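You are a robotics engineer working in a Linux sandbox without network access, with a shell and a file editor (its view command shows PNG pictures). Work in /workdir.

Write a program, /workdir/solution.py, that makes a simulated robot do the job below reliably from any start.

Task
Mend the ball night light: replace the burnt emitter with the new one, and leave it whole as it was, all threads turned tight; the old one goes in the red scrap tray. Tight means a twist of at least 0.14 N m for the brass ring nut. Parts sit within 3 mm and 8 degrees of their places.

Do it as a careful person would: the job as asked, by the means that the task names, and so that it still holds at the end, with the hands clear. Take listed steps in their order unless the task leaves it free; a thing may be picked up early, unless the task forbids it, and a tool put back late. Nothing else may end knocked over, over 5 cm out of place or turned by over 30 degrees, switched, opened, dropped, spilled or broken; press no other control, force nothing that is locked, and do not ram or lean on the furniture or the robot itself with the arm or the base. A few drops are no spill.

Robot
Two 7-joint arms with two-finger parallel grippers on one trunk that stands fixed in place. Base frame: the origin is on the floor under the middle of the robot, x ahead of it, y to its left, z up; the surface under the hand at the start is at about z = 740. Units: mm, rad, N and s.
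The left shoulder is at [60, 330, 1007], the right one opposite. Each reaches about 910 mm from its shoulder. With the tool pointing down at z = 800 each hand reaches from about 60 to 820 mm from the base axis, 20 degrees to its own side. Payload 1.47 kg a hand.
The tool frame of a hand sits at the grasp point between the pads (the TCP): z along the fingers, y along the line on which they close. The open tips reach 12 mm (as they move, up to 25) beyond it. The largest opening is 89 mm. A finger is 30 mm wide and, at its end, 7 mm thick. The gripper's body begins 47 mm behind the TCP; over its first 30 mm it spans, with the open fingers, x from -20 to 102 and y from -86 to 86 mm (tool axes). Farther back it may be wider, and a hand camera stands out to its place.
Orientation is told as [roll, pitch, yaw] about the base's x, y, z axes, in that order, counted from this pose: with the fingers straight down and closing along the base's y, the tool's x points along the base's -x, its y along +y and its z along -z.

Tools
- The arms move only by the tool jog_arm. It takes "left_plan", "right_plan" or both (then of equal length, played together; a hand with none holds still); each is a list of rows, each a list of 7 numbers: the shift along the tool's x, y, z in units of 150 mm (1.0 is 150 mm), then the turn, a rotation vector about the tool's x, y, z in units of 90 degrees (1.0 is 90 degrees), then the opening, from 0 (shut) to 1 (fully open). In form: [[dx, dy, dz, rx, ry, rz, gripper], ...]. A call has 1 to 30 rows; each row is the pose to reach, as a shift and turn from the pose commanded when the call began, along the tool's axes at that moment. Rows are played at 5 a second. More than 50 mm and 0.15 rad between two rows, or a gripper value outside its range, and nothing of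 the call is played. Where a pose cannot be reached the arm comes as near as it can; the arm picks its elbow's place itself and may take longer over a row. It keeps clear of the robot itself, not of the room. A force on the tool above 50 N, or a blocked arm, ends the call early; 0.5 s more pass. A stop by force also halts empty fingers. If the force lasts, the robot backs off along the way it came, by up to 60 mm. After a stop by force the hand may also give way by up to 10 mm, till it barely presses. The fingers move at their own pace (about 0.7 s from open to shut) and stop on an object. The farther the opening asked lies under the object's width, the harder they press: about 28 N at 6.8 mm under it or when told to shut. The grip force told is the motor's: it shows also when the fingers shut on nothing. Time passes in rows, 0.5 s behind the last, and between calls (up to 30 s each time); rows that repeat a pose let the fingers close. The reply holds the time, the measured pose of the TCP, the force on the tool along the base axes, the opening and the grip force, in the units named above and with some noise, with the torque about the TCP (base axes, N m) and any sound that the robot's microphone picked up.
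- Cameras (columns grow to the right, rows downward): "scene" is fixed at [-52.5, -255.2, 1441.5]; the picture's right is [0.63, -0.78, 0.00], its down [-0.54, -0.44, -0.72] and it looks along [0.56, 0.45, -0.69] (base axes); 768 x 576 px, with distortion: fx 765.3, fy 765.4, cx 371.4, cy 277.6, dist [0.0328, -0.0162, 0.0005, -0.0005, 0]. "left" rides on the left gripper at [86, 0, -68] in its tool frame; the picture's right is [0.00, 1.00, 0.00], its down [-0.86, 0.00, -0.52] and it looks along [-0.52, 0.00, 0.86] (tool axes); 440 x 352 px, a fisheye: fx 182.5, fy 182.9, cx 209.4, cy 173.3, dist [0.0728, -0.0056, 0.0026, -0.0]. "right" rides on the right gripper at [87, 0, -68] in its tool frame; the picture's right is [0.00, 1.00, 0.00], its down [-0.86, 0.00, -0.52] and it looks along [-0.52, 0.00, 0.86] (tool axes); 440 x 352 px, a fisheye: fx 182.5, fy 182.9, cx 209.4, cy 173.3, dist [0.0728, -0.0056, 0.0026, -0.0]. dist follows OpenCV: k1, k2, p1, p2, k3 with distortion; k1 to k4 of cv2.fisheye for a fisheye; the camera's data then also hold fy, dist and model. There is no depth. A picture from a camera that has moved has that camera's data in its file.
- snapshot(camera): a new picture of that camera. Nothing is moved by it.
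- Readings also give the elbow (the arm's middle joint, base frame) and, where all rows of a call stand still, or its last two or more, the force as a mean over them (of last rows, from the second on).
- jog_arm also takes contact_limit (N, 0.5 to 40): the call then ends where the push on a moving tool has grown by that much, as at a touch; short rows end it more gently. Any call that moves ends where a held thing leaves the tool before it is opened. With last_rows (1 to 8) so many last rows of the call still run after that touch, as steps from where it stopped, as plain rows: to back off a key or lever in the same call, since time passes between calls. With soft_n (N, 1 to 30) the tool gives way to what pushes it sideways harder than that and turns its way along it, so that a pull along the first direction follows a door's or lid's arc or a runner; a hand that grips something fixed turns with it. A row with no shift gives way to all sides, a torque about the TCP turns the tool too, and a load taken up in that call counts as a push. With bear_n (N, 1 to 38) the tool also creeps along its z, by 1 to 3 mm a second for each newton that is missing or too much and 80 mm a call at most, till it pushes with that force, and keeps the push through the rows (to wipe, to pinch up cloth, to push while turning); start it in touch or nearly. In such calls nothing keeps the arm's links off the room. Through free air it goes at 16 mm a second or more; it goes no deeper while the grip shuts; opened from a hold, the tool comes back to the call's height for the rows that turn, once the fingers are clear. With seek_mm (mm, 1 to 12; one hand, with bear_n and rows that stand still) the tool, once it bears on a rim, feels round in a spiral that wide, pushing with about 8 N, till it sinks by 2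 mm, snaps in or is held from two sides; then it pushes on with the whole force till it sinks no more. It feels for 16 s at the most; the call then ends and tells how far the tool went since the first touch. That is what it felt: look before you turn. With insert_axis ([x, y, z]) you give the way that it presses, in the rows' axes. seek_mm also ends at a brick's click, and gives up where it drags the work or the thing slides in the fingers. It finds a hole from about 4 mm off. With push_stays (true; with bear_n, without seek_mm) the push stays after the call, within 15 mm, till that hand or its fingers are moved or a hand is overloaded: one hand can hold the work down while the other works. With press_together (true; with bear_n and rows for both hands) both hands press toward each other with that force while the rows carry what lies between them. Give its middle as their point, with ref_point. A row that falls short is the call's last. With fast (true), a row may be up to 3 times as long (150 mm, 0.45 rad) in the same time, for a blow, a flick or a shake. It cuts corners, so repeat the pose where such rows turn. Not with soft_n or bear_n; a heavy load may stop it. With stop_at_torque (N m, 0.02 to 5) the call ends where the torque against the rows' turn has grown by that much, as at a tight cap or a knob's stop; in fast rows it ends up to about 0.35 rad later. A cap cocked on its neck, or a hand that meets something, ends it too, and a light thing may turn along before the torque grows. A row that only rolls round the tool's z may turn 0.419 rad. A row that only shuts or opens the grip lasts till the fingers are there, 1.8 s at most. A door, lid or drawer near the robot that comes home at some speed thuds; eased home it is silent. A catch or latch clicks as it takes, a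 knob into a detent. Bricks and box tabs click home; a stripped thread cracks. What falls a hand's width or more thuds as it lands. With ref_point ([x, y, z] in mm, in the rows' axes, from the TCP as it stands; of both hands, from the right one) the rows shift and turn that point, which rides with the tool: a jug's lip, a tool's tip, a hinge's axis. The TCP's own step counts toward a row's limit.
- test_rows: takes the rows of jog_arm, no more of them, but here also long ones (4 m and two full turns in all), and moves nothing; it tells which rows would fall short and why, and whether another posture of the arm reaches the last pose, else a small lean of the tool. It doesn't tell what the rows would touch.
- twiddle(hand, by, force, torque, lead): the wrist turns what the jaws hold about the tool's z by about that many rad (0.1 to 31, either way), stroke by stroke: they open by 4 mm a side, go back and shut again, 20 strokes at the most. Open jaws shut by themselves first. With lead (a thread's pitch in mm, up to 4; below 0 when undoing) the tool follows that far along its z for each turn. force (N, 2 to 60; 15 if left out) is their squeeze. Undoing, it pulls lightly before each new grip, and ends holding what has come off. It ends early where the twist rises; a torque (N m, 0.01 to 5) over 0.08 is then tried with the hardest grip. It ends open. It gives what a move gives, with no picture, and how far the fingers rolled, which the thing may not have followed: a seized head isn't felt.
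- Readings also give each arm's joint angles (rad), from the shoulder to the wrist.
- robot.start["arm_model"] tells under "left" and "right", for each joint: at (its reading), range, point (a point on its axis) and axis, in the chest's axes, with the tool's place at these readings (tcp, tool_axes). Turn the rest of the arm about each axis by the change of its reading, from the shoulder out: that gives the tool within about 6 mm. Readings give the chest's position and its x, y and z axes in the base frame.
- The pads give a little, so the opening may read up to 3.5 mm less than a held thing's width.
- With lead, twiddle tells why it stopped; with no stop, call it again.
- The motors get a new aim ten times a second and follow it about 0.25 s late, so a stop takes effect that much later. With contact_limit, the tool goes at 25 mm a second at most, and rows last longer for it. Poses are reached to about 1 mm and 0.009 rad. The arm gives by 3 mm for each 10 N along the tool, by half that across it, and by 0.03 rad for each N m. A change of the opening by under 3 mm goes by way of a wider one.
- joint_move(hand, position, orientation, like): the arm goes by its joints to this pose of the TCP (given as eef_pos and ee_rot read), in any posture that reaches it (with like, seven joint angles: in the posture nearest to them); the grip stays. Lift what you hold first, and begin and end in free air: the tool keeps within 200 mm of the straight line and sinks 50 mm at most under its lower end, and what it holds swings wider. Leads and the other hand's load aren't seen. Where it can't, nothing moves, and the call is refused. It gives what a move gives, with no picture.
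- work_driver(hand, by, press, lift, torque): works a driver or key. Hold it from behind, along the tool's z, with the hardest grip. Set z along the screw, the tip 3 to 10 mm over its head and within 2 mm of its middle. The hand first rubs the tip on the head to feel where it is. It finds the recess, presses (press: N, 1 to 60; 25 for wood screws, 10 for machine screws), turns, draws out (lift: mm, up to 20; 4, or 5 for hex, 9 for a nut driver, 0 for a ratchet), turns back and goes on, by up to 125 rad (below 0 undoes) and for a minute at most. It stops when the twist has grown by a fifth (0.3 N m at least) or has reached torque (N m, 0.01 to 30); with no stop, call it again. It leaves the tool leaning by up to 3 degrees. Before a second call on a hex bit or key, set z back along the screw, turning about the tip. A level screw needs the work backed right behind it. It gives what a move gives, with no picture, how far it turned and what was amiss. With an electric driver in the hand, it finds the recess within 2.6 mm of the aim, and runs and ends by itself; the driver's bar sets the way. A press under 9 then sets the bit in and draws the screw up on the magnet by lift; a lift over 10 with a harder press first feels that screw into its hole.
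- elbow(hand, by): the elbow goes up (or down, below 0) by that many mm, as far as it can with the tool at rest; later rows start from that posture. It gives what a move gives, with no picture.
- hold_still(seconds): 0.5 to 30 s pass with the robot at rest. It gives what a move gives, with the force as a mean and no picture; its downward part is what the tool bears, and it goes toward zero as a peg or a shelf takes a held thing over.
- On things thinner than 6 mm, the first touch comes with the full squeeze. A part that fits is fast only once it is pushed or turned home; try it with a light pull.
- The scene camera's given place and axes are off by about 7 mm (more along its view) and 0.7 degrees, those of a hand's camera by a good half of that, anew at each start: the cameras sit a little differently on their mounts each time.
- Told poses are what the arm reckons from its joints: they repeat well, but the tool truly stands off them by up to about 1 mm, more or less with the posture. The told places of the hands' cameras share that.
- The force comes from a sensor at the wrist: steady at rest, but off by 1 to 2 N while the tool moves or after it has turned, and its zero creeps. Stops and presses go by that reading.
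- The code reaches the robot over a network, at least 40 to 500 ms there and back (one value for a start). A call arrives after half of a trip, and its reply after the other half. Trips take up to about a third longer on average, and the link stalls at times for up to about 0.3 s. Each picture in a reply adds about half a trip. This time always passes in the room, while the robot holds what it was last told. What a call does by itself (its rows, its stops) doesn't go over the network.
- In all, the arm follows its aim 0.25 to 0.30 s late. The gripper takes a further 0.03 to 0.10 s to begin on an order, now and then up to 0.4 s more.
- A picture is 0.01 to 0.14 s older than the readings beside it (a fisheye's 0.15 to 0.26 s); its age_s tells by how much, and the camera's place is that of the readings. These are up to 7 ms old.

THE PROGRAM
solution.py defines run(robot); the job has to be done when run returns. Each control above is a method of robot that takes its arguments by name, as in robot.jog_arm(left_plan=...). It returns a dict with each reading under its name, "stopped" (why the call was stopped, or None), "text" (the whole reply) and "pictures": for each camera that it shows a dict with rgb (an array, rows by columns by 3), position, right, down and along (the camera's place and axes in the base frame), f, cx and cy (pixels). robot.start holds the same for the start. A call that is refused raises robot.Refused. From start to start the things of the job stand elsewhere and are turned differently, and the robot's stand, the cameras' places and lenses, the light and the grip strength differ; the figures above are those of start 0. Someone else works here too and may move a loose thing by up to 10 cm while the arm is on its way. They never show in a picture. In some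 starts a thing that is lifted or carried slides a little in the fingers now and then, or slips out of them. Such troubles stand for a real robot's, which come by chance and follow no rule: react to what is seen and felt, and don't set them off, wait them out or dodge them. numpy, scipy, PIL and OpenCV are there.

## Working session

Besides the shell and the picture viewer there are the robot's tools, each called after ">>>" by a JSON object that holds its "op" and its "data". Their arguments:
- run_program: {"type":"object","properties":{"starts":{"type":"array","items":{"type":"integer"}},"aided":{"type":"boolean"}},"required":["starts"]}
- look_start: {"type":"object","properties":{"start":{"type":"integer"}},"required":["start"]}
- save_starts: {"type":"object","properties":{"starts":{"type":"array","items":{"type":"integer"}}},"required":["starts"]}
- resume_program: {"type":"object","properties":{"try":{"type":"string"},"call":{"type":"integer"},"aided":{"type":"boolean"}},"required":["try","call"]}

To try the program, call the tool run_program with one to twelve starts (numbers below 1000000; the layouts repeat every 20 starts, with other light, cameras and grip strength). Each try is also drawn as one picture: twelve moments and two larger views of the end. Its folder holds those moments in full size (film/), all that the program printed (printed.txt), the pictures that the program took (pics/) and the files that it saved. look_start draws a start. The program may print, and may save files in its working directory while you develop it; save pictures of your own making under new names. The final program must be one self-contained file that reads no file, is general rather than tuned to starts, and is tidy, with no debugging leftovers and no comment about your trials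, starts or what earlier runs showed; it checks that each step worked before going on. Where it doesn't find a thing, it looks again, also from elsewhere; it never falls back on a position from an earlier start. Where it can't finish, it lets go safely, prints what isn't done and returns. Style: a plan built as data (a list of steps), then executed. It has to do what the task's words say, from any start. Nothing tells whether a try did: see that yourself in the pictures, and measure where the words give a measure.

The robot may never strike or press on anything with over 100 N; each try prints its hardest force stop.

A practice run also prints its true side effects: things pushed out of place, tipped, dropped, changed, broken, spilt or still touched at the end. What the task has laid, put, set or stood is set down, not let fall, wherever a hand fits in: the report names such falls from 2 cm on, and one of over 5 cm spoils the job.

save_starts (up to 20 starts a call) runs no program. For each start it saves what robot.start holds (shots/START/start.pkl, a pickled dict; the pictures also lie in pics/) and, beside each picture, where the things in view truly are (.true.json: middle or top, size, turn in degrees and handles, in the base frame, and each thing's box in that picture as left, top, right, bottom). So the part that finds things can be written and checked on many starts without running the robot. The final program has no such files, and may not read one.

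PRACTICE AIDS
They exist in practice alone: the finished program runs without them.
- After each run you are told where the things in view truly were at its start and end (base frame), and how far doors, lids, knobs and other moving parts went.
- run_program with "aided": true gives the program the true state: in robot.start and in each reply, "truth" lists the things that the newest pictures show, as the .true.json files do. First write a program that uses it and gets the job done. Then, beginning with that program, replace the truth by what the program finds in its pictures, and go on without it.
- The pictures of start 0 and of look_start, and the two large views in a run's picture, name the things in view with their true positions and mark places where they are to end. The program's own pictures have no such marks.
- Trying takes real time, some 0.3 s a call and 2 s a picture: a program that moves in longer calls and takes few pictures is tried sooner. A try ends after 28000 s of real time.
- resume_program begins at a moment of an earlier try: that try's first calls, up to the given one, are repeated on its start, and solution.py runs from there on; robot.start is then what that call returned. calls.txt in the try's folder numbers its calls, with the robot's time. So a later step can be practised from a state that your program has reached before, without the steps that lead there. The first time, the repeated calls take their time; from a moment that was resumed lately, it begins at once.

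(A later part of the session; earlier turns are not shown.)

```bash
cd /workdir && cat src/f_job.py
```

```text
# ---------------------------------------------------------------------------- working

WIND = 1.3                  # how far the wrist is wound as a rule; it leaves room for a stroke
WINDS = np.arange(0.4, 5.5, 0.1)
STROKE = 4.1                # rad
THREAD = 3 * 2 * np.pi      # rad from tight to off
LEAD = 1.5 / (2 * np.pi)    # mm for each rad
TIGHT = 0.14                # N m
MOST_SLIDE = 18             # how far a part can sink in the fingers and still be held
AHEAD = np.array([450.0, 50.0])
LOOKOUTS = [((-60, -130), 1.0), ((-30, 90), 0.8), ((-120, -20), 0.5), ((-40, -80), 2.2), ((-40, 220), 1.8)]


class Job:
    def __init__(self, robot):
        self.robot, self.arm, self.bench = robot, Arm(robot, "left"), Bench()
        camera = robot.start["pictures"]["left"]
        offset = np.array([camera[k] for k in ("right", "down", "along")]) @ (camera["position"] - self.arm.position)
        self.told_mount = self.mount = np.r_[offset, 0, 0, 0, 0]
        self.held = None
        self.in_hand = None         # the place of the gripped part, in tool axes
        self.undone = 0.0           # rad by which the nut stands off tight

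    # ---- getting about and looking

    def travel(self, place, yaw=None, lean=None, opening=WIDE_OPEN):
        """Rise clear of everything and cross over to above a place."""
        arm = self.arm
        height = self.bench.top + 8 + (self.held.hold + MOST_SLIDE if self.held else TIP)
        if arm.aim[2] < height - 2:
            arm.move(at(arm.aim, height), step=15)
        arm.move(at(place, max(height, place[2])), arm.yaw_at(place, WIND) if yaw is None else yaw,
                 arm.lean_at(place) if lean is None else lean, opening=None if self.held else opening,
                 step=30, rest=1)

    def look(self):
        picture = self.robot.snapshot(camera="left")["pictures"]["left"]
        return View(picture, self.arm.position, self.arm.axes, self.arm.width, self.mount)

    def look_at(self, place, wind=WIND, beyond=50):
        """A view from nearly above; the TCP stands beyond the place, since the camera trails it."""
        yaw = self.arm.yaw_at(place, wind)
        tcp = place + at(beyond * toward(yaw), 0)
        if self.bench.board:
            tcp[:2] -= max(self.bench.behind(tcp) + 25, 0) * self.bench.backward
        self.travel(tcp, yaw)
        return self.look()

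    def scan(self):
        """Wide views from one lookout after another."""
        for offset, wind in LOOKOUTS:
            middle = self.bench.board.middle if self.bench.board else AHEAD
            yield self.look_at(at(middle + offset, BOARD + 230), wind, beyond=0)

    def guesses(self, part, last_seen, allowed):
        """Places where a part may be: where it was last, then what looks like it from higher up."""
        if last_seen is not None:
            yield last_seen
            yield from find_spots(self.look_at(at(last_seen, BOARD + 180)), part, allowed)[:3]
        for view in self.scan():
            yield from find_spots(view, part, allowed)[:3]

    def find_lamp(self, opening=WIDE_OPEN):
        """Bring the hand over the lamp, and return the view from there."""
        bench = self.bench
        for guess in self.guesses(FOOT, bench.foot, bench.board.depth(TABLE_GRID) > 0):
            for _ in range(3):
                self.travel(at(guess, BOARD), opening=opening)
                view, covers = self.look(), lamp_covers(at(guess, BOARD), bench.fitted)
                covers += [self.held.points(self.held_place)] if self.held else []
                place, match = fit_place(view, FOOT, at(guess, BOARD), 10, covers)
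                if match < 0.6:
                    break
                if apart(place, guess) < 3:
                    bench.foot = place
                    return view
                guess = place
        raise Trouble("the lamp is not to be seen")

    def find_loose(self, part):
        """If a part stands off the lamp, update its place and return a view of it."""
        bench = self.bench
        if part not in bench.loose:
            return None
        allowed = ((bench.board.depth(TABLE_GRID) > -130) & (bench.behind(TABLE_GRID) < 15)
                   & (apart(TABLE_GRID, self.arm.shoulder) > 210) & bench.vacant(TABLE_GRID, part))
        for guess in self.guesses(part, bench.loose[part], allowed):
            for _ in range(3):
                guess = bench.grounded(guess)
                view = self.look_at(guess)
                place, match = fit_place(view, part, guess, 10)
                alike = match > 0.35 and shows_dome(view, place) if part is NEW else match > 0.7
                if not (alike and bench.vacant(place, part)):
                    break
                if np.linalg.norm(bench.grounded(place) - guess) < 4:
                    bench.loose[part] = place
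                    bench.fitted.discard(part)
                    return view
                guess = place
        if part not in bench.fitted:
            raise Trouble(f"the {part.name} is not to be seen")
        return None

    def find_tray(self):
        """Update the tray's place, and return a view of it."""
        for view in chain([self.look_at(at(self.bench.tray.middle, BOARD + 100), beyond=70)], self.scan()):
            tray = tray_in(view)
            if tray:
                self.bench.tray = tray
                return view
        raise Trouble("the scrap tray is not to be seen")

    def take_stock(self):
        """Look whether everything is still where it was."""
        bench = self.bench
        if bench.tray:
            self.find_lamp()
            self.find_tray()
            for part, place in bench.others(None):
                if not (part is BURNT and bench.tray.depth(place) > 0):
                    self.find_loose(part)

    # ---- taking and leaving

    @property
    def held_place(self):
        return self.arm.position + self.arm.axes @ self.in_hand

    def grips(self, part):
        return -4 < self.arm.width - part.width < 3

    def roomiest_pose(self, part, place, opening, winds=WINDS, slides=(0,)):
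        """The TCP, yaw and lean with which the fingers stand round a part and keep clear of the rest."""
        lean, obstacles = self.arm.lean_at(place), self.bench.obstacles(part, place)
        # Leaning fingers take the part near their lower corner.
        tip = place + (part.hold - TIP) * UP + np.linalg.norm(lean) * at(16 * toward(self.arm.bearing(place)), 11)

        def pose(wind, slide):
            yaw = self.arm.yaw_at(place, wind)
            return tip + tool_axes(yaw, lean) @ [slide, 0, -TIP], yaw, lean

        def merit(choice):
            tcp, yaw, _ = pose(*choice)
            gap = clearance(obstacles, tcp, tool_axes(yaw, lean), opening)
            return min(gap, 2 + gap / 3, 5) - 0.4 * abs(choice[0] - WIND) - 0.5 * abs(choice[1])

        return pose(*max(product(winds, slides), key=merit))

    def grip(self, part, place):
        """Shut the fingers on a part that stands between them."""
        arm = self.arm
        self.in_hand = (place - arm.position) @ arm.axes * [1, 0, 1]
        arm.jog(opening=part.width - 8)
        if not self.grips(part):
            raise Trouble(f"the {part.name} is not between the fingers")

    def grip_fitted(self, part):
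        self.find_lamp(part.width + 20)
        place = self.bench.seat(part) + (LEAD * min(self.undone, THREAD) if part is NUT else 0) * UP
        self.arm.descend(place + (part.hold - TIP) * UP - TIP * self.arm.axes[:, 2])
        self.bench.loose[part] = None       # in doubt until it is felt
        self.grip(part, place)
        del self.bench.loose[part]

    def grip_loose(self, part, winds=WINDS):
        place, opening = self.bench.loose[part], part.width + 20
        winds = [np.pi] if self.arm.lean_at(place).any() else winds
        tcp, yaw, lean = self.roomiest_pose(part, place, opening, winds, range(-10, 11, 2))
        self.travel(tcp, yaw, lean, opening)
        try:
            self.arm.descend(tcp)
        except Trouble:
            for side in (1, -1):
                self.bench.shun(tcp + side * (opening / 2 + 5) * self.arm.axes[:, 1])
            raise
        self.grip(part, place)

    def comes_free(self):
        """Pull gently on what is gripped. If the whole lamp comes along, set it back."""
        start = self.arm.aim
        self.arm.move(start + 10 * UP, step=3, rest=1)
        free = self.arm.read("ft_force")[2] > -4
        if not free:
            self.arm.move(start, step=3)
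        return free

    def lift(self, part):
        if not self.comes_free():
            raise Trouble(f"the {part.name} does not come off")
        self.held = part
        self.bench.fitted.discard(part)
        self.bench.loose.pop(part, None)

    def pick(self, part, winds=WINDS):
        if self.find_loose(part):
            self.grip_loose(part, winds)
        else:
            self.grip_fitted(part)
        self.lift(part)

    def lower(self, place, yaw, lean):
        """Lower the held part onto a place, and tell how far above it the part came to rest."""
        tcp = place - tool_axes(yaw, lean) @ self.in_hand
        self.travel(tcp, yaw, lean)
        above = self.arm.touch_down(tcp)
        if not self.grips(self.held):
            raise Trouble(f"the {self.held.name} has slipped out")
        return above

    def release(self, spread=18):
        self.arm.jog(opening=self.held.width + spread)
        self.held = None

    def set_down(self, place, yaw, lean, spread=18):
        if self.lower(place, yaw, lean) > MOST_SLIDE:
            raise Trouble("something lies in the way")
        self.bench.loose[self.held] = place
        self.release(spread)

    def put_aside(self):
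        """Stand the held part on a bare place on the board."""
        arm, bench, part = self.arm, self.bench, self.held
        spot = bench.free_spot(part, arm.shoulder)
        _, yaw, lean = self.roomiest_pose(part, spot, part.width + 20)
        if np.linalg.norm(arm.lean) > 0.02:
            yaw, lean = arm.yaw, arm.lean
        self.travel(spot, yaw, lean)
        patch = apart(TABLE_GRID, spot) < 30
        if self.look().shows("green", at(TABLE_GRID[patch], BOARD)).mean() < 0.75:
            bench.shun(spot)
            raise Trouble("something lies in the way")
        self.set_down(spot, yaw, lean)

    def roll_ball(self, wind, angle):
        """Tip the ball, so that the side goes down which faces away from the camera when it is taken."""
        arm = self.arm
        self.pick(BALL, [wind])
        place = self.bench.grounded(self.held_place)
        yaw, lean = arm.yaw_at(place, np.pi), angle * toward(arm.bearing(place) - QUARTER)
        self.in_hand += BALL_MIDDLE * UP @ (arm.axes - tool_axes(yaw, lean))
        self.set_down(place, yaw, lean)

    def right_ball(self):
        """Roll the loose ball till its hole shows, and then till the hole is underneath."""
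        for _ in range(6):
            self.find_loose(BALL)
            place = self.bench.loose[BALL]
            contrast, x, y, z = max(darkest_spot(self.look_at(place, wind, beyond=-80), place)
                                    for wind in np.linspace(0.5, 5.7, 6))
            if contrast > 1.4:
                wind = np.clip((np.arctan2(y, x) - self.arm.bearing(place)) % (2 * np.pi), 0.2, 6.1)
                rolls = int(np.arccos(-z) / 0.8) + 1
                for number in range(rolls):
                    self.roll_ball(np.pi if number else wind, np.arccos(-z) / rolls)
                return
            self.roll_ball(np.pi, MOST_LEAN)

    def recover(self):
        """After a failed step: put down what is held, or note that it is lost, and draw back."""
        arm, part = self.arm, self.held
        if part and self.grips(part):
            self.put_aside()
        elif part:
            self.bench.fitted.add(part)
            self.bench.loose[part] = self.bench.grounded(arm.position)
            self.held = None
        arm.jog(opening=arm.width + 6)
        arm.move(at(arm.aim, max(arm.aim[2], self.bench.top + 40)), step=15)

    # ---- fitting

    def set_on(self, part, yaw=None):
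        """Lower the held part onto the lamp, and tell how far above its seat it came to rest."""
        view = self.find_lamp()
        seen, match = fit_place(view, part, self.held_place, 8)
        if match > 0.75 and apart(seen, self.held_place) > 3.5:
            raise Trouble(f"the {part.name} has slid in the fingers")
        return self.lower(self.bench.seat(part), self.arm.yaw if yaw is None else yaw, self.arm.lean_at(self.bench.foot))

    @property
    def above_seat(self):
        return self.held_place[2] - self.bench.seat(self.held)[2]

    def leave_fitted(self, part):
        if self.above_seat > 3:
            raise Trouble(f"the {part.name} does not go home")
        self.bench.fitted.add(part)
        self.release()

    def feel(self, part, height, opening=4, force=None):
        """Check with the fingertips that a fitted part stands as high as it should; press it first if asked."""
        tcp = self.bench.seat(part) + (height + TIP) * UP
        self.travel(tcp + 12 * UP, opening=opening)
        self.arm.touch_down(tcp)
        if force:
            self.arm.press(force)
        above = self.arm.position[2] - tcp[2]
        self.arm.jog(self.arm.aim + 8 * UP)
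        if abs(above) > 2.5:
            raise Trouble(f"the {part.name} does not sit right")

    def regrip_nut(self, yaw):
        """Let go of the nut, wind the wrist and take it again; return the twist read with empty fingers."""
        arm = self.arm
        place = self.bench.seat(NUT) + LEAD * np.clip(self.undone, 0, THREAD) * UP
        arm.jog(opening=NUT.width + 10)
        arm.jog(yaw=yaw)
        arm.move(place + NUT.hold * UP, yaw, (0, 0), rest=1)
        idle = arm.twist
        self.grip(NUT, place)
        return idle

    def turn_nut(self, angle, **how):
        """Turn the gripped nut along its thread, a positive angle undoing it; tell why it stopped early."""
        arm = self.arm
        start = arm.yaw
        stopped = arm.jog(arm.aim + LEAD * angle * UP, start + angle, **how)
        self.undone += arm.yaw - start
        return stopped

    def pull_tight(self):
        """Turn the nut on in small steps, each weighed at rest, and tell whether it has got tight."""
        idle = self.regrip_nut(self.arm.yaw)
        twists = []
        while len(twists) < 2 or (len(twists) < 10 and max(twists) > 0.06):
            self.turn_nut(-0.06, rest=2)
            twists.append(self.arm.twist - idle)
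            # A twist that stays level means that the whole lamp begins to turn.
            if twists[-1] > 1.5 * TIGHT or sum(twist > 1.2 * TIGHT for twist in twists) > 3:
                return True
        return False

    # ---- the steps of the plan

    def make_room(self):
        Arm(self.robot, "right").raise_forearm(0.8)

    def survey(self):
        """Find the board, the lamp and the tray, and learn from the lamp how the camera sits on the hand."""
        bench, views, lamps = self.bench, [], []
        for view in self.scan():
            views.append(view)
            bench.board = oblong_round(green_share(views) > 0)
            if bench.board:
                lamps = find_spots(view, FOOT, bench.board.depth(TABLE_GRID) > 0) or lamps
                whole = abs(bench.board.half - BOARD_HALF).max() < 12
                if len(views) > 1 and whole and lamps and any(map(tray_in, views)):
                    break
        else:
            raise Trouble("the board with the lamp and the tray is not to be seen")
        views.append(self.look_at(at(lamps[0], BOARD + 150), 0.9, beyond=60))
        views += [self.look_at(at(lamps[0], BOARD), wind, beyond=0) for wind in (1, 5, 3)]
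        self.mount, bench.foot = fit_mount(views, self.told_mount, lamps[0])
        green = green_share(views)
        bench.board = oblong_round(green > 0.3)
        bench.tray = next(filter(None, map(tray_in, views)), None)
        if not bench.tray:
            raise Trouble("the scrap tray is not to be seen")
        bench.clutter = (green < 0.3) & (bench.board.depth(TABLE_GRID) > 8) & (bench.room(TABLE_GRID, NEW) > 20)

    def lay_ready(self, part):
        """See that a part stands flat on the board, where the hand can take it from straight above."""
        self.find_loose(part)
        place = self.bench.loose[part]
        if self.bench.board.depth(place) < part.radius or self.arm.lean_at(place).any():
            self.grip_loose(part)
            self.lift(part)
            self.put_aside()

    def take_off(self, part):
        if part in self.bench.fitted and not self.find_loose(part):
            self.grip_fitted(part)
            self.lift(part)
            self.put_aside()

    def draw_near(self):
        """Slide the lamp a little nearer if the upright hand hardly reaches it."""
        arm, foot = self.arm, self.bench.foot
        if arm.lean_at(foot).any():
            self.grip_fitted(NUT)
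            way = min(apart(foot, arm.shoulder) - 690, 42) * toward(arm.bearing(foot))
            self.bench.foot = foot - at(way, 0)
            arm.jog(arm.aim - at(way, 0), step=3)
            arm.jog(opening=NUT.width + 18)

    def unscrew(self):
        if self.find_loose(NUT):
            return
        self.grip_fitted(NUT)
        start = self.arm.yaw
        for _ in range(10):
            self.arm.jog(self.arm.aim - 0.5 * UP)
            if self.turn_nut(STROKE / 2) or self.turn_nut(STROKE / 2):
                raise Trouble("the ring nut is stuck")
            if self.undone > THREAD + 1 and self.comes_free():
                self.held = NUT
                self.bench.fitted.discard(NUT)
                self.put_aside()
                return
            self.regrip_nut(start)
        raise Trouble("the ring nut does not come off")

    def scrap(self, part):
        bench = self.bench
        if part in bench.fitted:
            self.find_loose(part)
        if part in bench.fitted or bench.tray.depth(bench.loose[part]) < 10:
            self.pick(part)
            self.find_tray()
            place = at(bench.tray.middle, TRAY_FLOOR)
            _, yaw, lean = self.roomiest_pose(part, place, part.width + 6)
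            self.set_down(place + 15 * np.linalg.norm(lean) * UP, yaw, lean, spread=6)
        self.find_tray()
        if bench.tray.depth(bench.loose[part]) < 10:
            raise Trouble(f"the {part.name} is not in the tray")

    def plug_in(self, part):
        """Turn the emitter's square socket to suit the post, push it on till it snaps, and press it level."""
        arm, bench = self.arm, self.bench
        self.take_off(part)
        self.find_lamp()
        foot, post = bench.foot, post_turn(self.look_at(bench.foot, beyond=55), bench.foot)
        socket = socket_turn(self.find_loose(part), bench.loose[part])
        self.grip_loose(part)
        usual = arm.yaw_at(foot, WIND + 0.4)
        yaw = usual + wrap(arm.yaw + np.angle(post / socket) / 4 - usual, QUARTER)
        self.lift(part)
        self.set_on(part, yaw)
        arm.press(10)
        self.leave_fitted(part)
        self.feel(part, 10, opening=12, force=13)

    def lay_on(self, part):
        self.take_off(part)
        self.pick(part)
        self.set_on(part)
        self.leave_fitted(part)
        self.feel(part, part.height)

    def screw_on(self):
        arm, bench = self.arm, self.bench
        if self.find_loose(NUT):
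            self.undone = THREAD
            self.grip_loose(NUT)
            self.lift(NUT)
            if self.set_on(NUT) > LEAD * THREAD + MOST_SLIDE:
                raise Trouble("the ring nut does not reach its thread")
            arm.press(3)
            bench.fitted.add(NUT)
            self.release(spread=10)
        else:
            self.grip_fitted(NUT)
        start = arm.yaw_at(bench.foot, WIND) + STROKE
        for _ in range(14):
            self.regrip_nut(start)
            # The twist reading drifts as the wrist turns, so the thread's end gets a short stroke of its own.
            free = min(self.undone - 0.8, STROKE)
            if free > 0.3:
                resists = any(self.turn_nut(-free / 2, turn=0.14, stop_at_torque=0.12) for _ in range(2))
            else:
                resists = self.turn_nut(-1.0, turn=0.07, stop_at_torque=0.1)
            if resists and self.pull_tight():
                arm.jog(opening=NUT.width + 18)
                if self.undone < 1.5:
                    return
                self.unscrew()
                raise Trouble("the ring nut jams on its thread")
        raise Trouble("the ring nut does not get tight")

    def snap_on(self):
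        self.take_off(BALL)
        self.pick(BALL)
        snaps = self.arm.snaps_heard
        self.set_on(BALL)
        self.arm.press(7)
        if self.arm.snaps_heard == snaps:
            if self.above_seat > 4:
                self.put_aside()
                self.right_ball()
            raise Trouble("the ball has not snapped on")
        self.leave_fitted(BALL)

    def withdraw(self):
        self.travel(at(self.arm.aim, self.bench.top + 100))


PLAN = [
    ("lift the idle arm out of the way", Job.make_room),
    ("find the lamp and the tray", Job.survey),
    ("lay the new emitter ready", Job.lay_ready, NEW),
    ("take off the ball", Job.take_off, BALL),
    ("have the lamp within reach", Job.draw_near),
    ("unscrew the ring nut", Job.unscrew),
    ("take off the reflector", Job.take_off, REFLECTOR),
    ("take off the lens", Job.take_off, LENS),
    ("put the burnt emitter in the scrap tray", Job.scrap, BURNT),
    ("plug in the new emitter", Job.plug_in, NEW),
    ("put back the lens", Job.lay_on, LENS),
    ("put back the reflector", Job.lay_on, REFLECTOR),
    ("screw the ring nut tight", Job.screw_on),
    ("snap on the ball", Job.snap_on),
    ("take the hand clear", Job.withdraw),
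]
ATTEMPTS = 5


def attempt(job, words, step, *parts):
    """Run a step until it works, putting things in order after each failure."""
    for number in range(ATTEMPTS):
        try:
            if number:
                job.recover()
                job.take_stock()
            step(job, *parts)
            return True
        except (Trouble, job.robot.Refused) as trouble:
            print(f"Could not {words}: {trouble}")
    return False


def run(robot):
    job = Job(robot)
    for number, step in enumerate(PLAN):
        if not attempt(job, *step):
            attempt(job, "let go", Job.recover)
            print("Not done: " + "; ".join(words for words, *_ in PLAN[number:]))
            return
    print("The night light is mended.")
```

```bash
cd /workdir && cat src/d_see.py src/e_bench.py
```

```text
# ---------------------------------------------------------------------------- seeing

# Tests on log R/G and log B/G, counted from the board's green; that cancels light and colour cast.
COLOURS = {
    "green": lambda r, b: (r < 0.2) & (abs(b) < 0.2),
    "blue": lambda r, b: (r < 0.55) & (b > 0.32),
    "red": lambda r, b: (r > 0.6) & (r + b > 0.76),
    "yellow": lambda r, b: (r > 0.25) & (b < -0.38),
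    "grey": lambda r, b: (r > 0.1) & (r < 0.6) & (abs(b + 0.13 * r - 0.22) < 0.12),
}


class View:
    """A picture from a hand's fisheye camera.

    The mount says how the camera sits on the hand: its offset from the TCP and its small turn
    against the told axes, both in camera axes, and the relative error of its focal length.
    """

    def __init__(self, picture, tcp, hand_axes, opening, mount):
        self.picture, self.tcp = picture, tcp
        self.rgb = picture["rgb"].astype(np.float32)
        self.told_axes = Rotation.from_matrix([picture[k] for k in ("right", "down", "along")]).as_matrix()
        self.centre = np.array([picture["cx"], picture["cy"]])
        self.lens = [*picture["dist"][::-1], 1]
        self.set_mount(mount)
        self.smooth = cv2.GaussianBlur(self.rgb, None, 0.9)
        hues = self.hue(self.smooth[::3, ::3]).reshape(-1, 2)
        greens = hues[(hues[:, 0] < -0.14) & (hues[:, 1] < -0.07)]
        self.green = np.median(greens, axis=0) if len(greens) > 100 else np.float32([-0.32, -0.22])
        self.free = np.zeros(self.rgb.shape[:2], np.uint8)
        cv2.circle(self.free, self.centre.astype(int).tolist(), int(1.17 * picture["f"]), 1, -1)
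        for x0, x1, y0, y1, z in hand_blocks(opening)[:-1]:
            block = np.mgrid[x0:x1:3j, y0:y1:3j, -50:z:3j].reshape(3, -1).T
            for side in (1, -1):
                pixels = self.project(tcp + block * [1, side, 1] @ hand_axes.T)
                cv2.fillConvexPoly(self.free, cv2.convexHull(pixels.astype(np.int32)), 0)

    def set_mount(self, mount):
        self.origin = self.tcp + mount[:3] @ self.told_axes
        self.axes = Rotation.from_rotvec(mount[3:6]).as_matrix() @ self.told_axes
        self.focal = (1 + mount[6]) * np.array([self.picture["f"], self.picture["fy"]])

    def project(self, points):
        local = (points - self.origin) @ self.axes.T
        off = np.linalg.norm(local[..., :2], axis=-1, keepdims=True) + 1e-9
        angle = np.arctan2(off, local[..., 2:])
        return self.centre + self.focal * local[..., :2] * angle * np.polyval(self.lens, angle ** 2) / off

    def rays(self, pixels):
        plane = (pixels - self.centre) / self.focal
        angle = off = np.linalg.norm(plane, axis=-1, keepdims=True) + 1e-9
        for _ in range(6):
            angle = off / np.polyval(self.lens, angle ** 2)
        return np.hstack([plane * np.sin(angle) / off, np.cos(angle)]) @ self.axes

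    def sample(self, points, image=None):
        """The colours at an array of points, and which of them are in sight past the hand."""
        shape = points.shape[:-1]
        pixels = self.project(points).astype(np.float32).reshape(shape[0], -1, 2)
        colours = cv2.remap(self.rgb if image is None else image, pixels, None, cv2.INTER_CUBIC).clip(0)
        return colours.reshape(*shape, 3), cv2.remap(self.free, pixels, None, cv2.INTER_NEAREST).reshape(shape) > 0

    @staticmethod
    def hue(colours):
        return np.log((colours[..., ::2] + 2) / (colours[..., 1:2] + 2))

    def shows(self, colour, points):
        """Which of the points are seen in that colour."""
        colours, in_sight = self.sample(points, self.smooth)
        return in_sight & COLOURS[colour](*np.moveaxis(self.hue(colours) - self.green, -1, 0))


class Outline:
    """The outline that a convex cloud of points shows in a view, in a plane across the line of sight."""

    def __init__(self, view, cloud):
        self.view, self.middle = view, cloud.mean(axis=0)
        self.range = np.linalg.norm(self.middle - view.origin)
        self.pixel = self.range / view.focal[0]
        self.sight = unit(self.middle - view.origin)
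        across = unit(np.cross(view.axes[1], self.sight))
        self.plane = np.array([across, np.cross(self.sight, across)])
        self.hull = cv2.convexHull(self.pierce(cloud - view.origin).astype(np.float32), returnPoints=False)
        self.corners = self.pierce(cloud[self.hull[:, 0]] - view.origin)

    def pierce(self, rays):
        return self.range * (rays @ self.plane.T) / (rays @ self.sight).clip(1e-6)[:, None]

    def outside(self, rays):
        """By how many mm each ray passes outside."""
        normals = circle(120).T
        return (self.pierce(rays) @ normals - (self.corners @ normals).max(axis=0)).max(axis=1)

    def trace(self, count=60):
        """Points spread evenly along it, with the directions along it and outward."""
        loop = np.vstack([self.corners, self.corners[:1]])
        run = np.r_[0, np.cumsum(np.linalg.norm(np.diff(loop, axis=0), axis=1))]
        points = np.column_stack([np.interp(np.arange(count) * run[-1] / count, run, c) for c in loop.T])
        along = unit(np.roll(points, -1, axis=0) - np.roll(points, 1, axis=0))
        return self.middle + points @ self.plane, along @ self.plane, along[:, ::-1] * [1, -1] @ self.plane


@dataclass
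class Edges:
    """Where an outline was found in a picture."""
    pixels: np.ndarray
    strength: np.ndarray
    match: float        # share of the visible outline that lies on a clear edge


ANY_CONTRAST = np.array([[0.25, 0.5, 0.25], [2, -2, 0], [0, -1.5, 1.5]])
BLUE_TO_GREEN = np.array([0.125, 1.75, -1.375])


def find_edges(view, cloud, play, covers=(), blue=False):
    """Slide the cloud's outline by up to `play` mm onto the picture's edges; None if out of sight."""
    outline = Outline(view, cloud)
    points, along, outward = outline.trace()
    shown = view.sample(points)[1] & view.sample(points + 2 * outline.pixel * outward)[1]
    for cover in covers:
        shown &= Outline(view, cover).outside(points - view.origin) > 2
    if shown.mean() < 0.3:
        return None
    points, along, outward = points[shown], along[shown], outward[shown]
    fine = outline.pixel / 4
    half = int(play / fine) + 16
    offsets = np.arange(-half, half + 1) * fine
    strips = points[:, None] + outward[:, None] * offsets[:, None]
    colours = np.mean([view.sample(strips + k * outline.pixel * along[:, None])[0] for k in (-1.2, 0, 1.2)], axis=0)
    slope = 4 * gaussian_filter1d(np.sqrt(colours + 8), 2.5, axis=1, order=1)
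    edge = (slope @ BLUE_TO_GREEN).clip(0) if blue else np.linalg.norm(slope @ ANY_CONTRAST.T, axis=2)
    each = np.arange(len(points))
    shifts = np.mgrid[-play:play:2 * fine, -play:play:2 * fine].reshape(2, -1).T
    shifts = shifts[np.linalg.norm(shifts, axis=1) <= play] @ outline.plane
    trials = np.rint(shifts @ outward.T / fine).astype(int) + half
    best = trials[np.tanh(edge / 0.6)[each, trials].mean(axis=1).argmax()]
    peak = (edge * (abs(np.arange(len(offsets)) - best[:, None]) <= 7)).argmax(axis=1)
    clear = (abs(peak - best) <= 4) & (edge[each, peak] > 2.5 * np.median(edge[each, best + 15]))
    return Edges(view.project(strips[each, peak]), np.tanh(edge[each, peak] / 0.6), clear.mean())


def misfit(view, cloud, edges):
    """How far the edges lie off the cloud's outline, in weighted pixels."""
    outline = Outline(view, cloud)
    return edges.strength * outline.outside(view.rays(edges.pixels)) / outline.pixel


def fit_shape(view, shape, guess, play, covers=(), blue=False):
    """The numbers near the guess for which shape(numbers) suits the picture, and how well it does."""
    for reach in (play, min(play, 3)):
        edges = find_edges(view, shape(guess), reach, covers, blue)
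        if edges is None:
            return guess, 0.0
        guess = guess + least_squares(lambda change: misfit(view, shape(guess + change), edges),
                                      np.zeros(len(guess)), loss="soft_l1", f_scale=0.4, max_nfev=15).x
    return guess, edges.match


def fit_place(view, part, guess, play, covers=()):
    """Where an upright part stands near the guess, and how well its outline suits the picture."""
    cloud = part.points(guess[2] * UP)
    xy, match = fit_shape(view, lambda xy: cloud + at(xy, 0), guess[:2], play, covers, blue=part is FOOT)
    return at(xy, guess[2]), match


def lamp_covers(foot, parts):
    return [part.points(foot + part.seat * UP) for part in parts]


def fit_mount(views, told, foot):
    """The camera mount and the lamp's place with which all views of the whole lamp agree."""
    doubt = np.array([1, 1, 1.3, 0.0023, 0.0023, 0.0023, 0.0025])

    def clouds(state):
        return lamp_covers(at(state[7:], BOARD), (FOOT, BALL, NUT, REFLECTOR))

    def errors(state):
        solids = clouds(state)
        for view in views:
            view.set_mount(state)
        return np.concatenate([misfit(view, solids[k], edges) for view, k, edges in found]
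                              + [(state[:7] - told) / doubt])

    best = np.r_[told, foot[:2]]
    for play in (14, 4, 2):
        solids = clouds(best)
        found = [(view, 0, find_edges(view, solids[0], play, solids[1:], blue=True)) for view in views]
        found += [(view, 1, find_edges(view, solids[1], play)) for view in views]
        found = [entry for entry in found if entry[2] and entry[2].match > 0.25]
        if len(found) < len(views):
            raise Trouble("the lamp's outline does not show")
        best = least_squares(errors, best, loss="soft_l1", f_scale=0.4, x_scale=np.r_[doubt, 1, 1], max_nfev=12).x
        left_over = np.median(abs(errors(best)))
    if left_over > 0.5:
        raise Trouble("the views of the lamp do not agree")
    return best[:7], at(best[7:], BOARD)


CELL = 2.0
TABLE_GRID = np.mgrid[100:950:CELL, -450:550:CELL].transpose(1, 2, 0)


def disc(radius):
    """A filter that takes the mean over a disc of grid cells."""
    cells = cv2.getStructuringElement(cv2.MORPH_ELLIPSE, [2 * round(radius / CELL) + 1] * 2)
    return cells.astype(np.float32) / cells.sum()


@dataclass
class Oblong:
    """A rectangle on the level; its yaw is that of the long sides."""
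    middle: np.ndarray
    yaw: float
    half: np.ndarray

    @property
    def sides(self):
        return toward(np.array([self.yaw, self.yaw + QUARTER]))

    def depth(self, places):
        """How far inside the places lie."""
        return (self.half - abs((np.asarray(places)[..., :2] - self.middle) @ self.sides.T)).min(axis=-1)

    def border(self, count):
        spokes = circle(count)
        return self.middle + (self.half * spokes / abs(spokes).max(axis=1, keepdims=True)) @ self.sides


def oblong_round(mask):
    """The smallest rectangle round the largest patch in a mask over the table, or None."""
    mask = cv2.morphologyEx(mask.astype(np.uint8), cv2.MORPH_OPEN, np.ones((5, 5)))
    patches = cv2.findContours(mask.T.copy(), cv2.RETR_EXTERNAL, cv2.CHAIN_APPROX_SIMPLE)[0]
    if not patches:
        return None
    middle, size, angle = cv2.minAreaRect(max(patches, key=cv2.contourArea))
    return Oblong(TABLE_GRID[0, 0] + CELL * np.array(middle), np.radians(angle) + QUARTER * (size[1] > size[0]),
                  CELL * np.array([max(size), min(size)]) / 2)


def green_share(views):
    """For each cell of the table, in what share of the views that have it in sight it is green."""
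    cells = at(TABLE_GRID, BOARD)
    return sum(view.shows("green", cells) for view in views) / sum(view.sample(cells)[1] for view in views).clip(1)


def tray_in(view):
    """The scrap tray, or None where it is not in plain sight."""
    tray = oblong_round(view.shows("red", at(TABLE_GRID, TRAY_RIM - 1)) & view.shows("red", at(TABLE_GRID, TRAY_FLOOR)))
    if tray is None or abs(tray.half - TRAY_HALF).max() > 6.5:
        return None
    return Oblong(tray.middle, tray.yaw, TRAY_HALF)


def find_spots(view, part, allowed):
    """Places within the allowed mask that show the part's colour and outline, the likeliest first."""
    mask = view.shows(part.colour, at(TABLE_GRID, BOARD + np.mean(part.rings, axis=0)[1])).astype(np.float32)
    inner, outer = (cv2.filter2D(mask, -1, disc(part.radius + extra)) for extra in (0, 12))
    share = (part.radius / (part.radius + 12)) ** 2
    score = allowed * (inner - outer) / (1 - share)
    fits = []
    while score.max() > 0.2 and len(fits) < 8:
        spot = TABLE_GRID[np.unravel_index(score.argmax(), score.shape)]
        score[apart(TABLE_GRID, spot) < part.radius + 12] = 0
        fits.append(fit_place(view, part, at(spot, BOARD), 0.7 * part.height))
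    return [place for place, match in sorted(fits, key=lambda fit: -fit[1]) if match > 0.4]


def shows_dome(view, place):
    """Whether the yellow dome of a sound emitter is to be seen."""
    return view.shows("yellow", place + at(1.5 * circle(12), 12)).mean() > 0.6


def darkest_spot(view, place):
    """How many times darker than both its sides the ball's darkest spot is, and its direction from the middle."""
    middle = place + BALL_MIDDLE * UP
    spokes = unit(BALL.points(place) - middle)
    facing = spokes @ unit(view.origin - middle)
    light = view.sample(middle + BALL.radius * spokes, view.smooth)[0].mean(axis=1) + 10
    spots = spokes[facing > 0.5]
    sides = (abs(spots @ spokes.T - 0.9) < 0.03) & (abs(spots[:, 2:] - spokes[:, 2]) < 0.1) & (facing > 0.25)
    contrast = np.where(sides, light, light.max()).min(axis=1) / light[facing > 0.5]
    contrast -= spots[:, 2].clip(0)     # the hand's shadow may dim the top
    return contrast.max(), *spots[contrast.argmax()]


def post_turn(view, foot):
    """The yaw of the square post's faces, as a phasor of four times that angle."""
    patch = np.mgrid[-11:11.1:0.25, -11:11.1:0.25].transpose(1, 2, 0)
    light = np.sqrt(view.sample(foot + at(patch, FOOT.height - 2))[0][..., 2] + 8)
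    slope_x, slope_y = np.gradient(cv2.GaussianBlur(light, None, 1.5))
    slope = (slope_x + 1j * slope_y)[apart(patch, (0, 0)) < 10]
    return np.sum(abs(slope) ** 2 * np.exp(4j * np.angle(slope))) / np.sum(abs(slope) ** 2)


def socket_turn(view, place):
    """The yaw of the four dots that mark an emitter's socket faces, as a phasor like the post's."""
    angles = np.arange(72) * 2 * np.pi / 72
    rings = place + at(np.linspace(7.3, 9.3, 5)[:, None, None] * toward(angles), 10)
    light = np.log(view.sample(rings)[0].mean(axis=(0, 2)) + 4)
    dips = (np.minimum(np.roll(light, 4), np.roll(light, -4)) - light).clip(0)
    return np.sum(dips ** 2 * np.exp(4j * angles)) / (np.sum(dips ** 2) + 0.02)


# ---------------------------------------------------------------------------- knowing

class Bench:
    """Where things are. A part whose whereabouts are in doubt is listed both as fitted and as loose."""

    def __init__(self):
        self.board = self.tray = self.foot = None
        self.clutter = None     # mask of the cells on the board where something else is in the way
        self.fitted = {BURNT, LENS, REFLECTOR, NUT, BALL}
        self.loose = {NEW: None}

    @property
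    def top(self):
        return BOARD + max(part.seat + part.height for part in {FOOT, *self.fitted})

    def seat(self, part):
        return self.foot + part.seat * UP

    def grounded(self, place):
        """The place on the surface that lies under it."""
        if apart(place, self.foot) < FOOT.radius:
            return at(place, BOARD + FOOT.rings[-1][1])
        if self.tray.depth(place) > 0:
            return at(place, TRAY_FLOOR)
        return at(place, BOARD if self.board.depth(place) > 0 else TABLE)

    @property
    def backward(self):
        """The way across the board, toward the leaflet that leans behind it."""
        return self.board.sides[1] * np.sign(self.board.sides[1, 0])

    def behind(self, places):
        """How far behind the board the places lie."""
        return (places[..., :2] - self.board.middle) @ self.backward - self.board.half[1]

    def others(self, part):
        return [(other, place) for other, place in self.loose.items() if other is not part and place is not None]

    def vacant(self, places, part):
        """Whether neither the lamp's neck nor another part is known to stand at the places."""
        return np.min([apart(places, place) for _, place in [(FOOT, self.foot), *self.others(part)]], axis=0) > 20

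    def shun(self, place):
        self.clutter |= apart(TABLE_GRID, place) < 8

    def obstacles(self, part, near):
        """Points on everything near a place but that part."""
        rims = [Oblong(self.tray.middle, self.tray.yaw, TRAY_HALF - wall).border(90) for wall in (0, 5)]
        border, cells = self.board.border(600), TABLE_GRID[::4, ::4]
        leaflet = [at(border[self.behind(border) > -1] + (25 + rise / 2) * self.backward, TABLE + rise)
                   for rise in range(20, 160, 30)]
        points = np.vstack([FOOT.points(self.foot), self.foot + at(20 * circle(36), self.top - BOARD),
                            at(np.vstack(rims), TRAY_RIM), at(TABLE_GRID[self.clutter], BOARD + 6),
                            at(border, BOARD), at(cells[self.board.depth(cells) > 0], BOARD), *leaflet,
                            *(other.points(place) for other, place in self.others(part))])
        return points[(apart(points, near) < 130) & (points[:, 2] > near[2])]

    def room(self, places, part):
        """How far the places lie from everything but that part."""
        gaps = [apart(places, place) - other.radius for other, place in [(FOOT, self.foot), *self.others(part)]]
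        return np.min([*gaps, -self.tray.depth(places)], axis=0)

    def free_spot(self, part, shoulder):
        """A place to put the part aside: beside the lamp, in easy reach, with room for the hand."""
        reach, room, depth = apart(TABLE_GRID, shoulder), self.room(TABLE_GRID, part), self.board.depth(TABLE_GRID)
        bare = CELL * distance_transform_edt(~self.clutter)
        usable = (np.min([room, depth, bare], axis=0) > part.radius + 10) & (reach > 300) & (reach < 690)
        if not usable.any():
            raise Trouble("there is no room on the board")
        cost = (apart(TABLE_GRID, self.foot) + 0.4 * abs(reach - min(apart(self.foot, shoulder), 600))
                + 10 * (65 - room).clip(0) + 3 * (50 - bare).clip(0) + 2 * (60 - depth).clip(0))
        return at(TABLE_GRID[usable][cost[usable].argmin()], BOARD)
```

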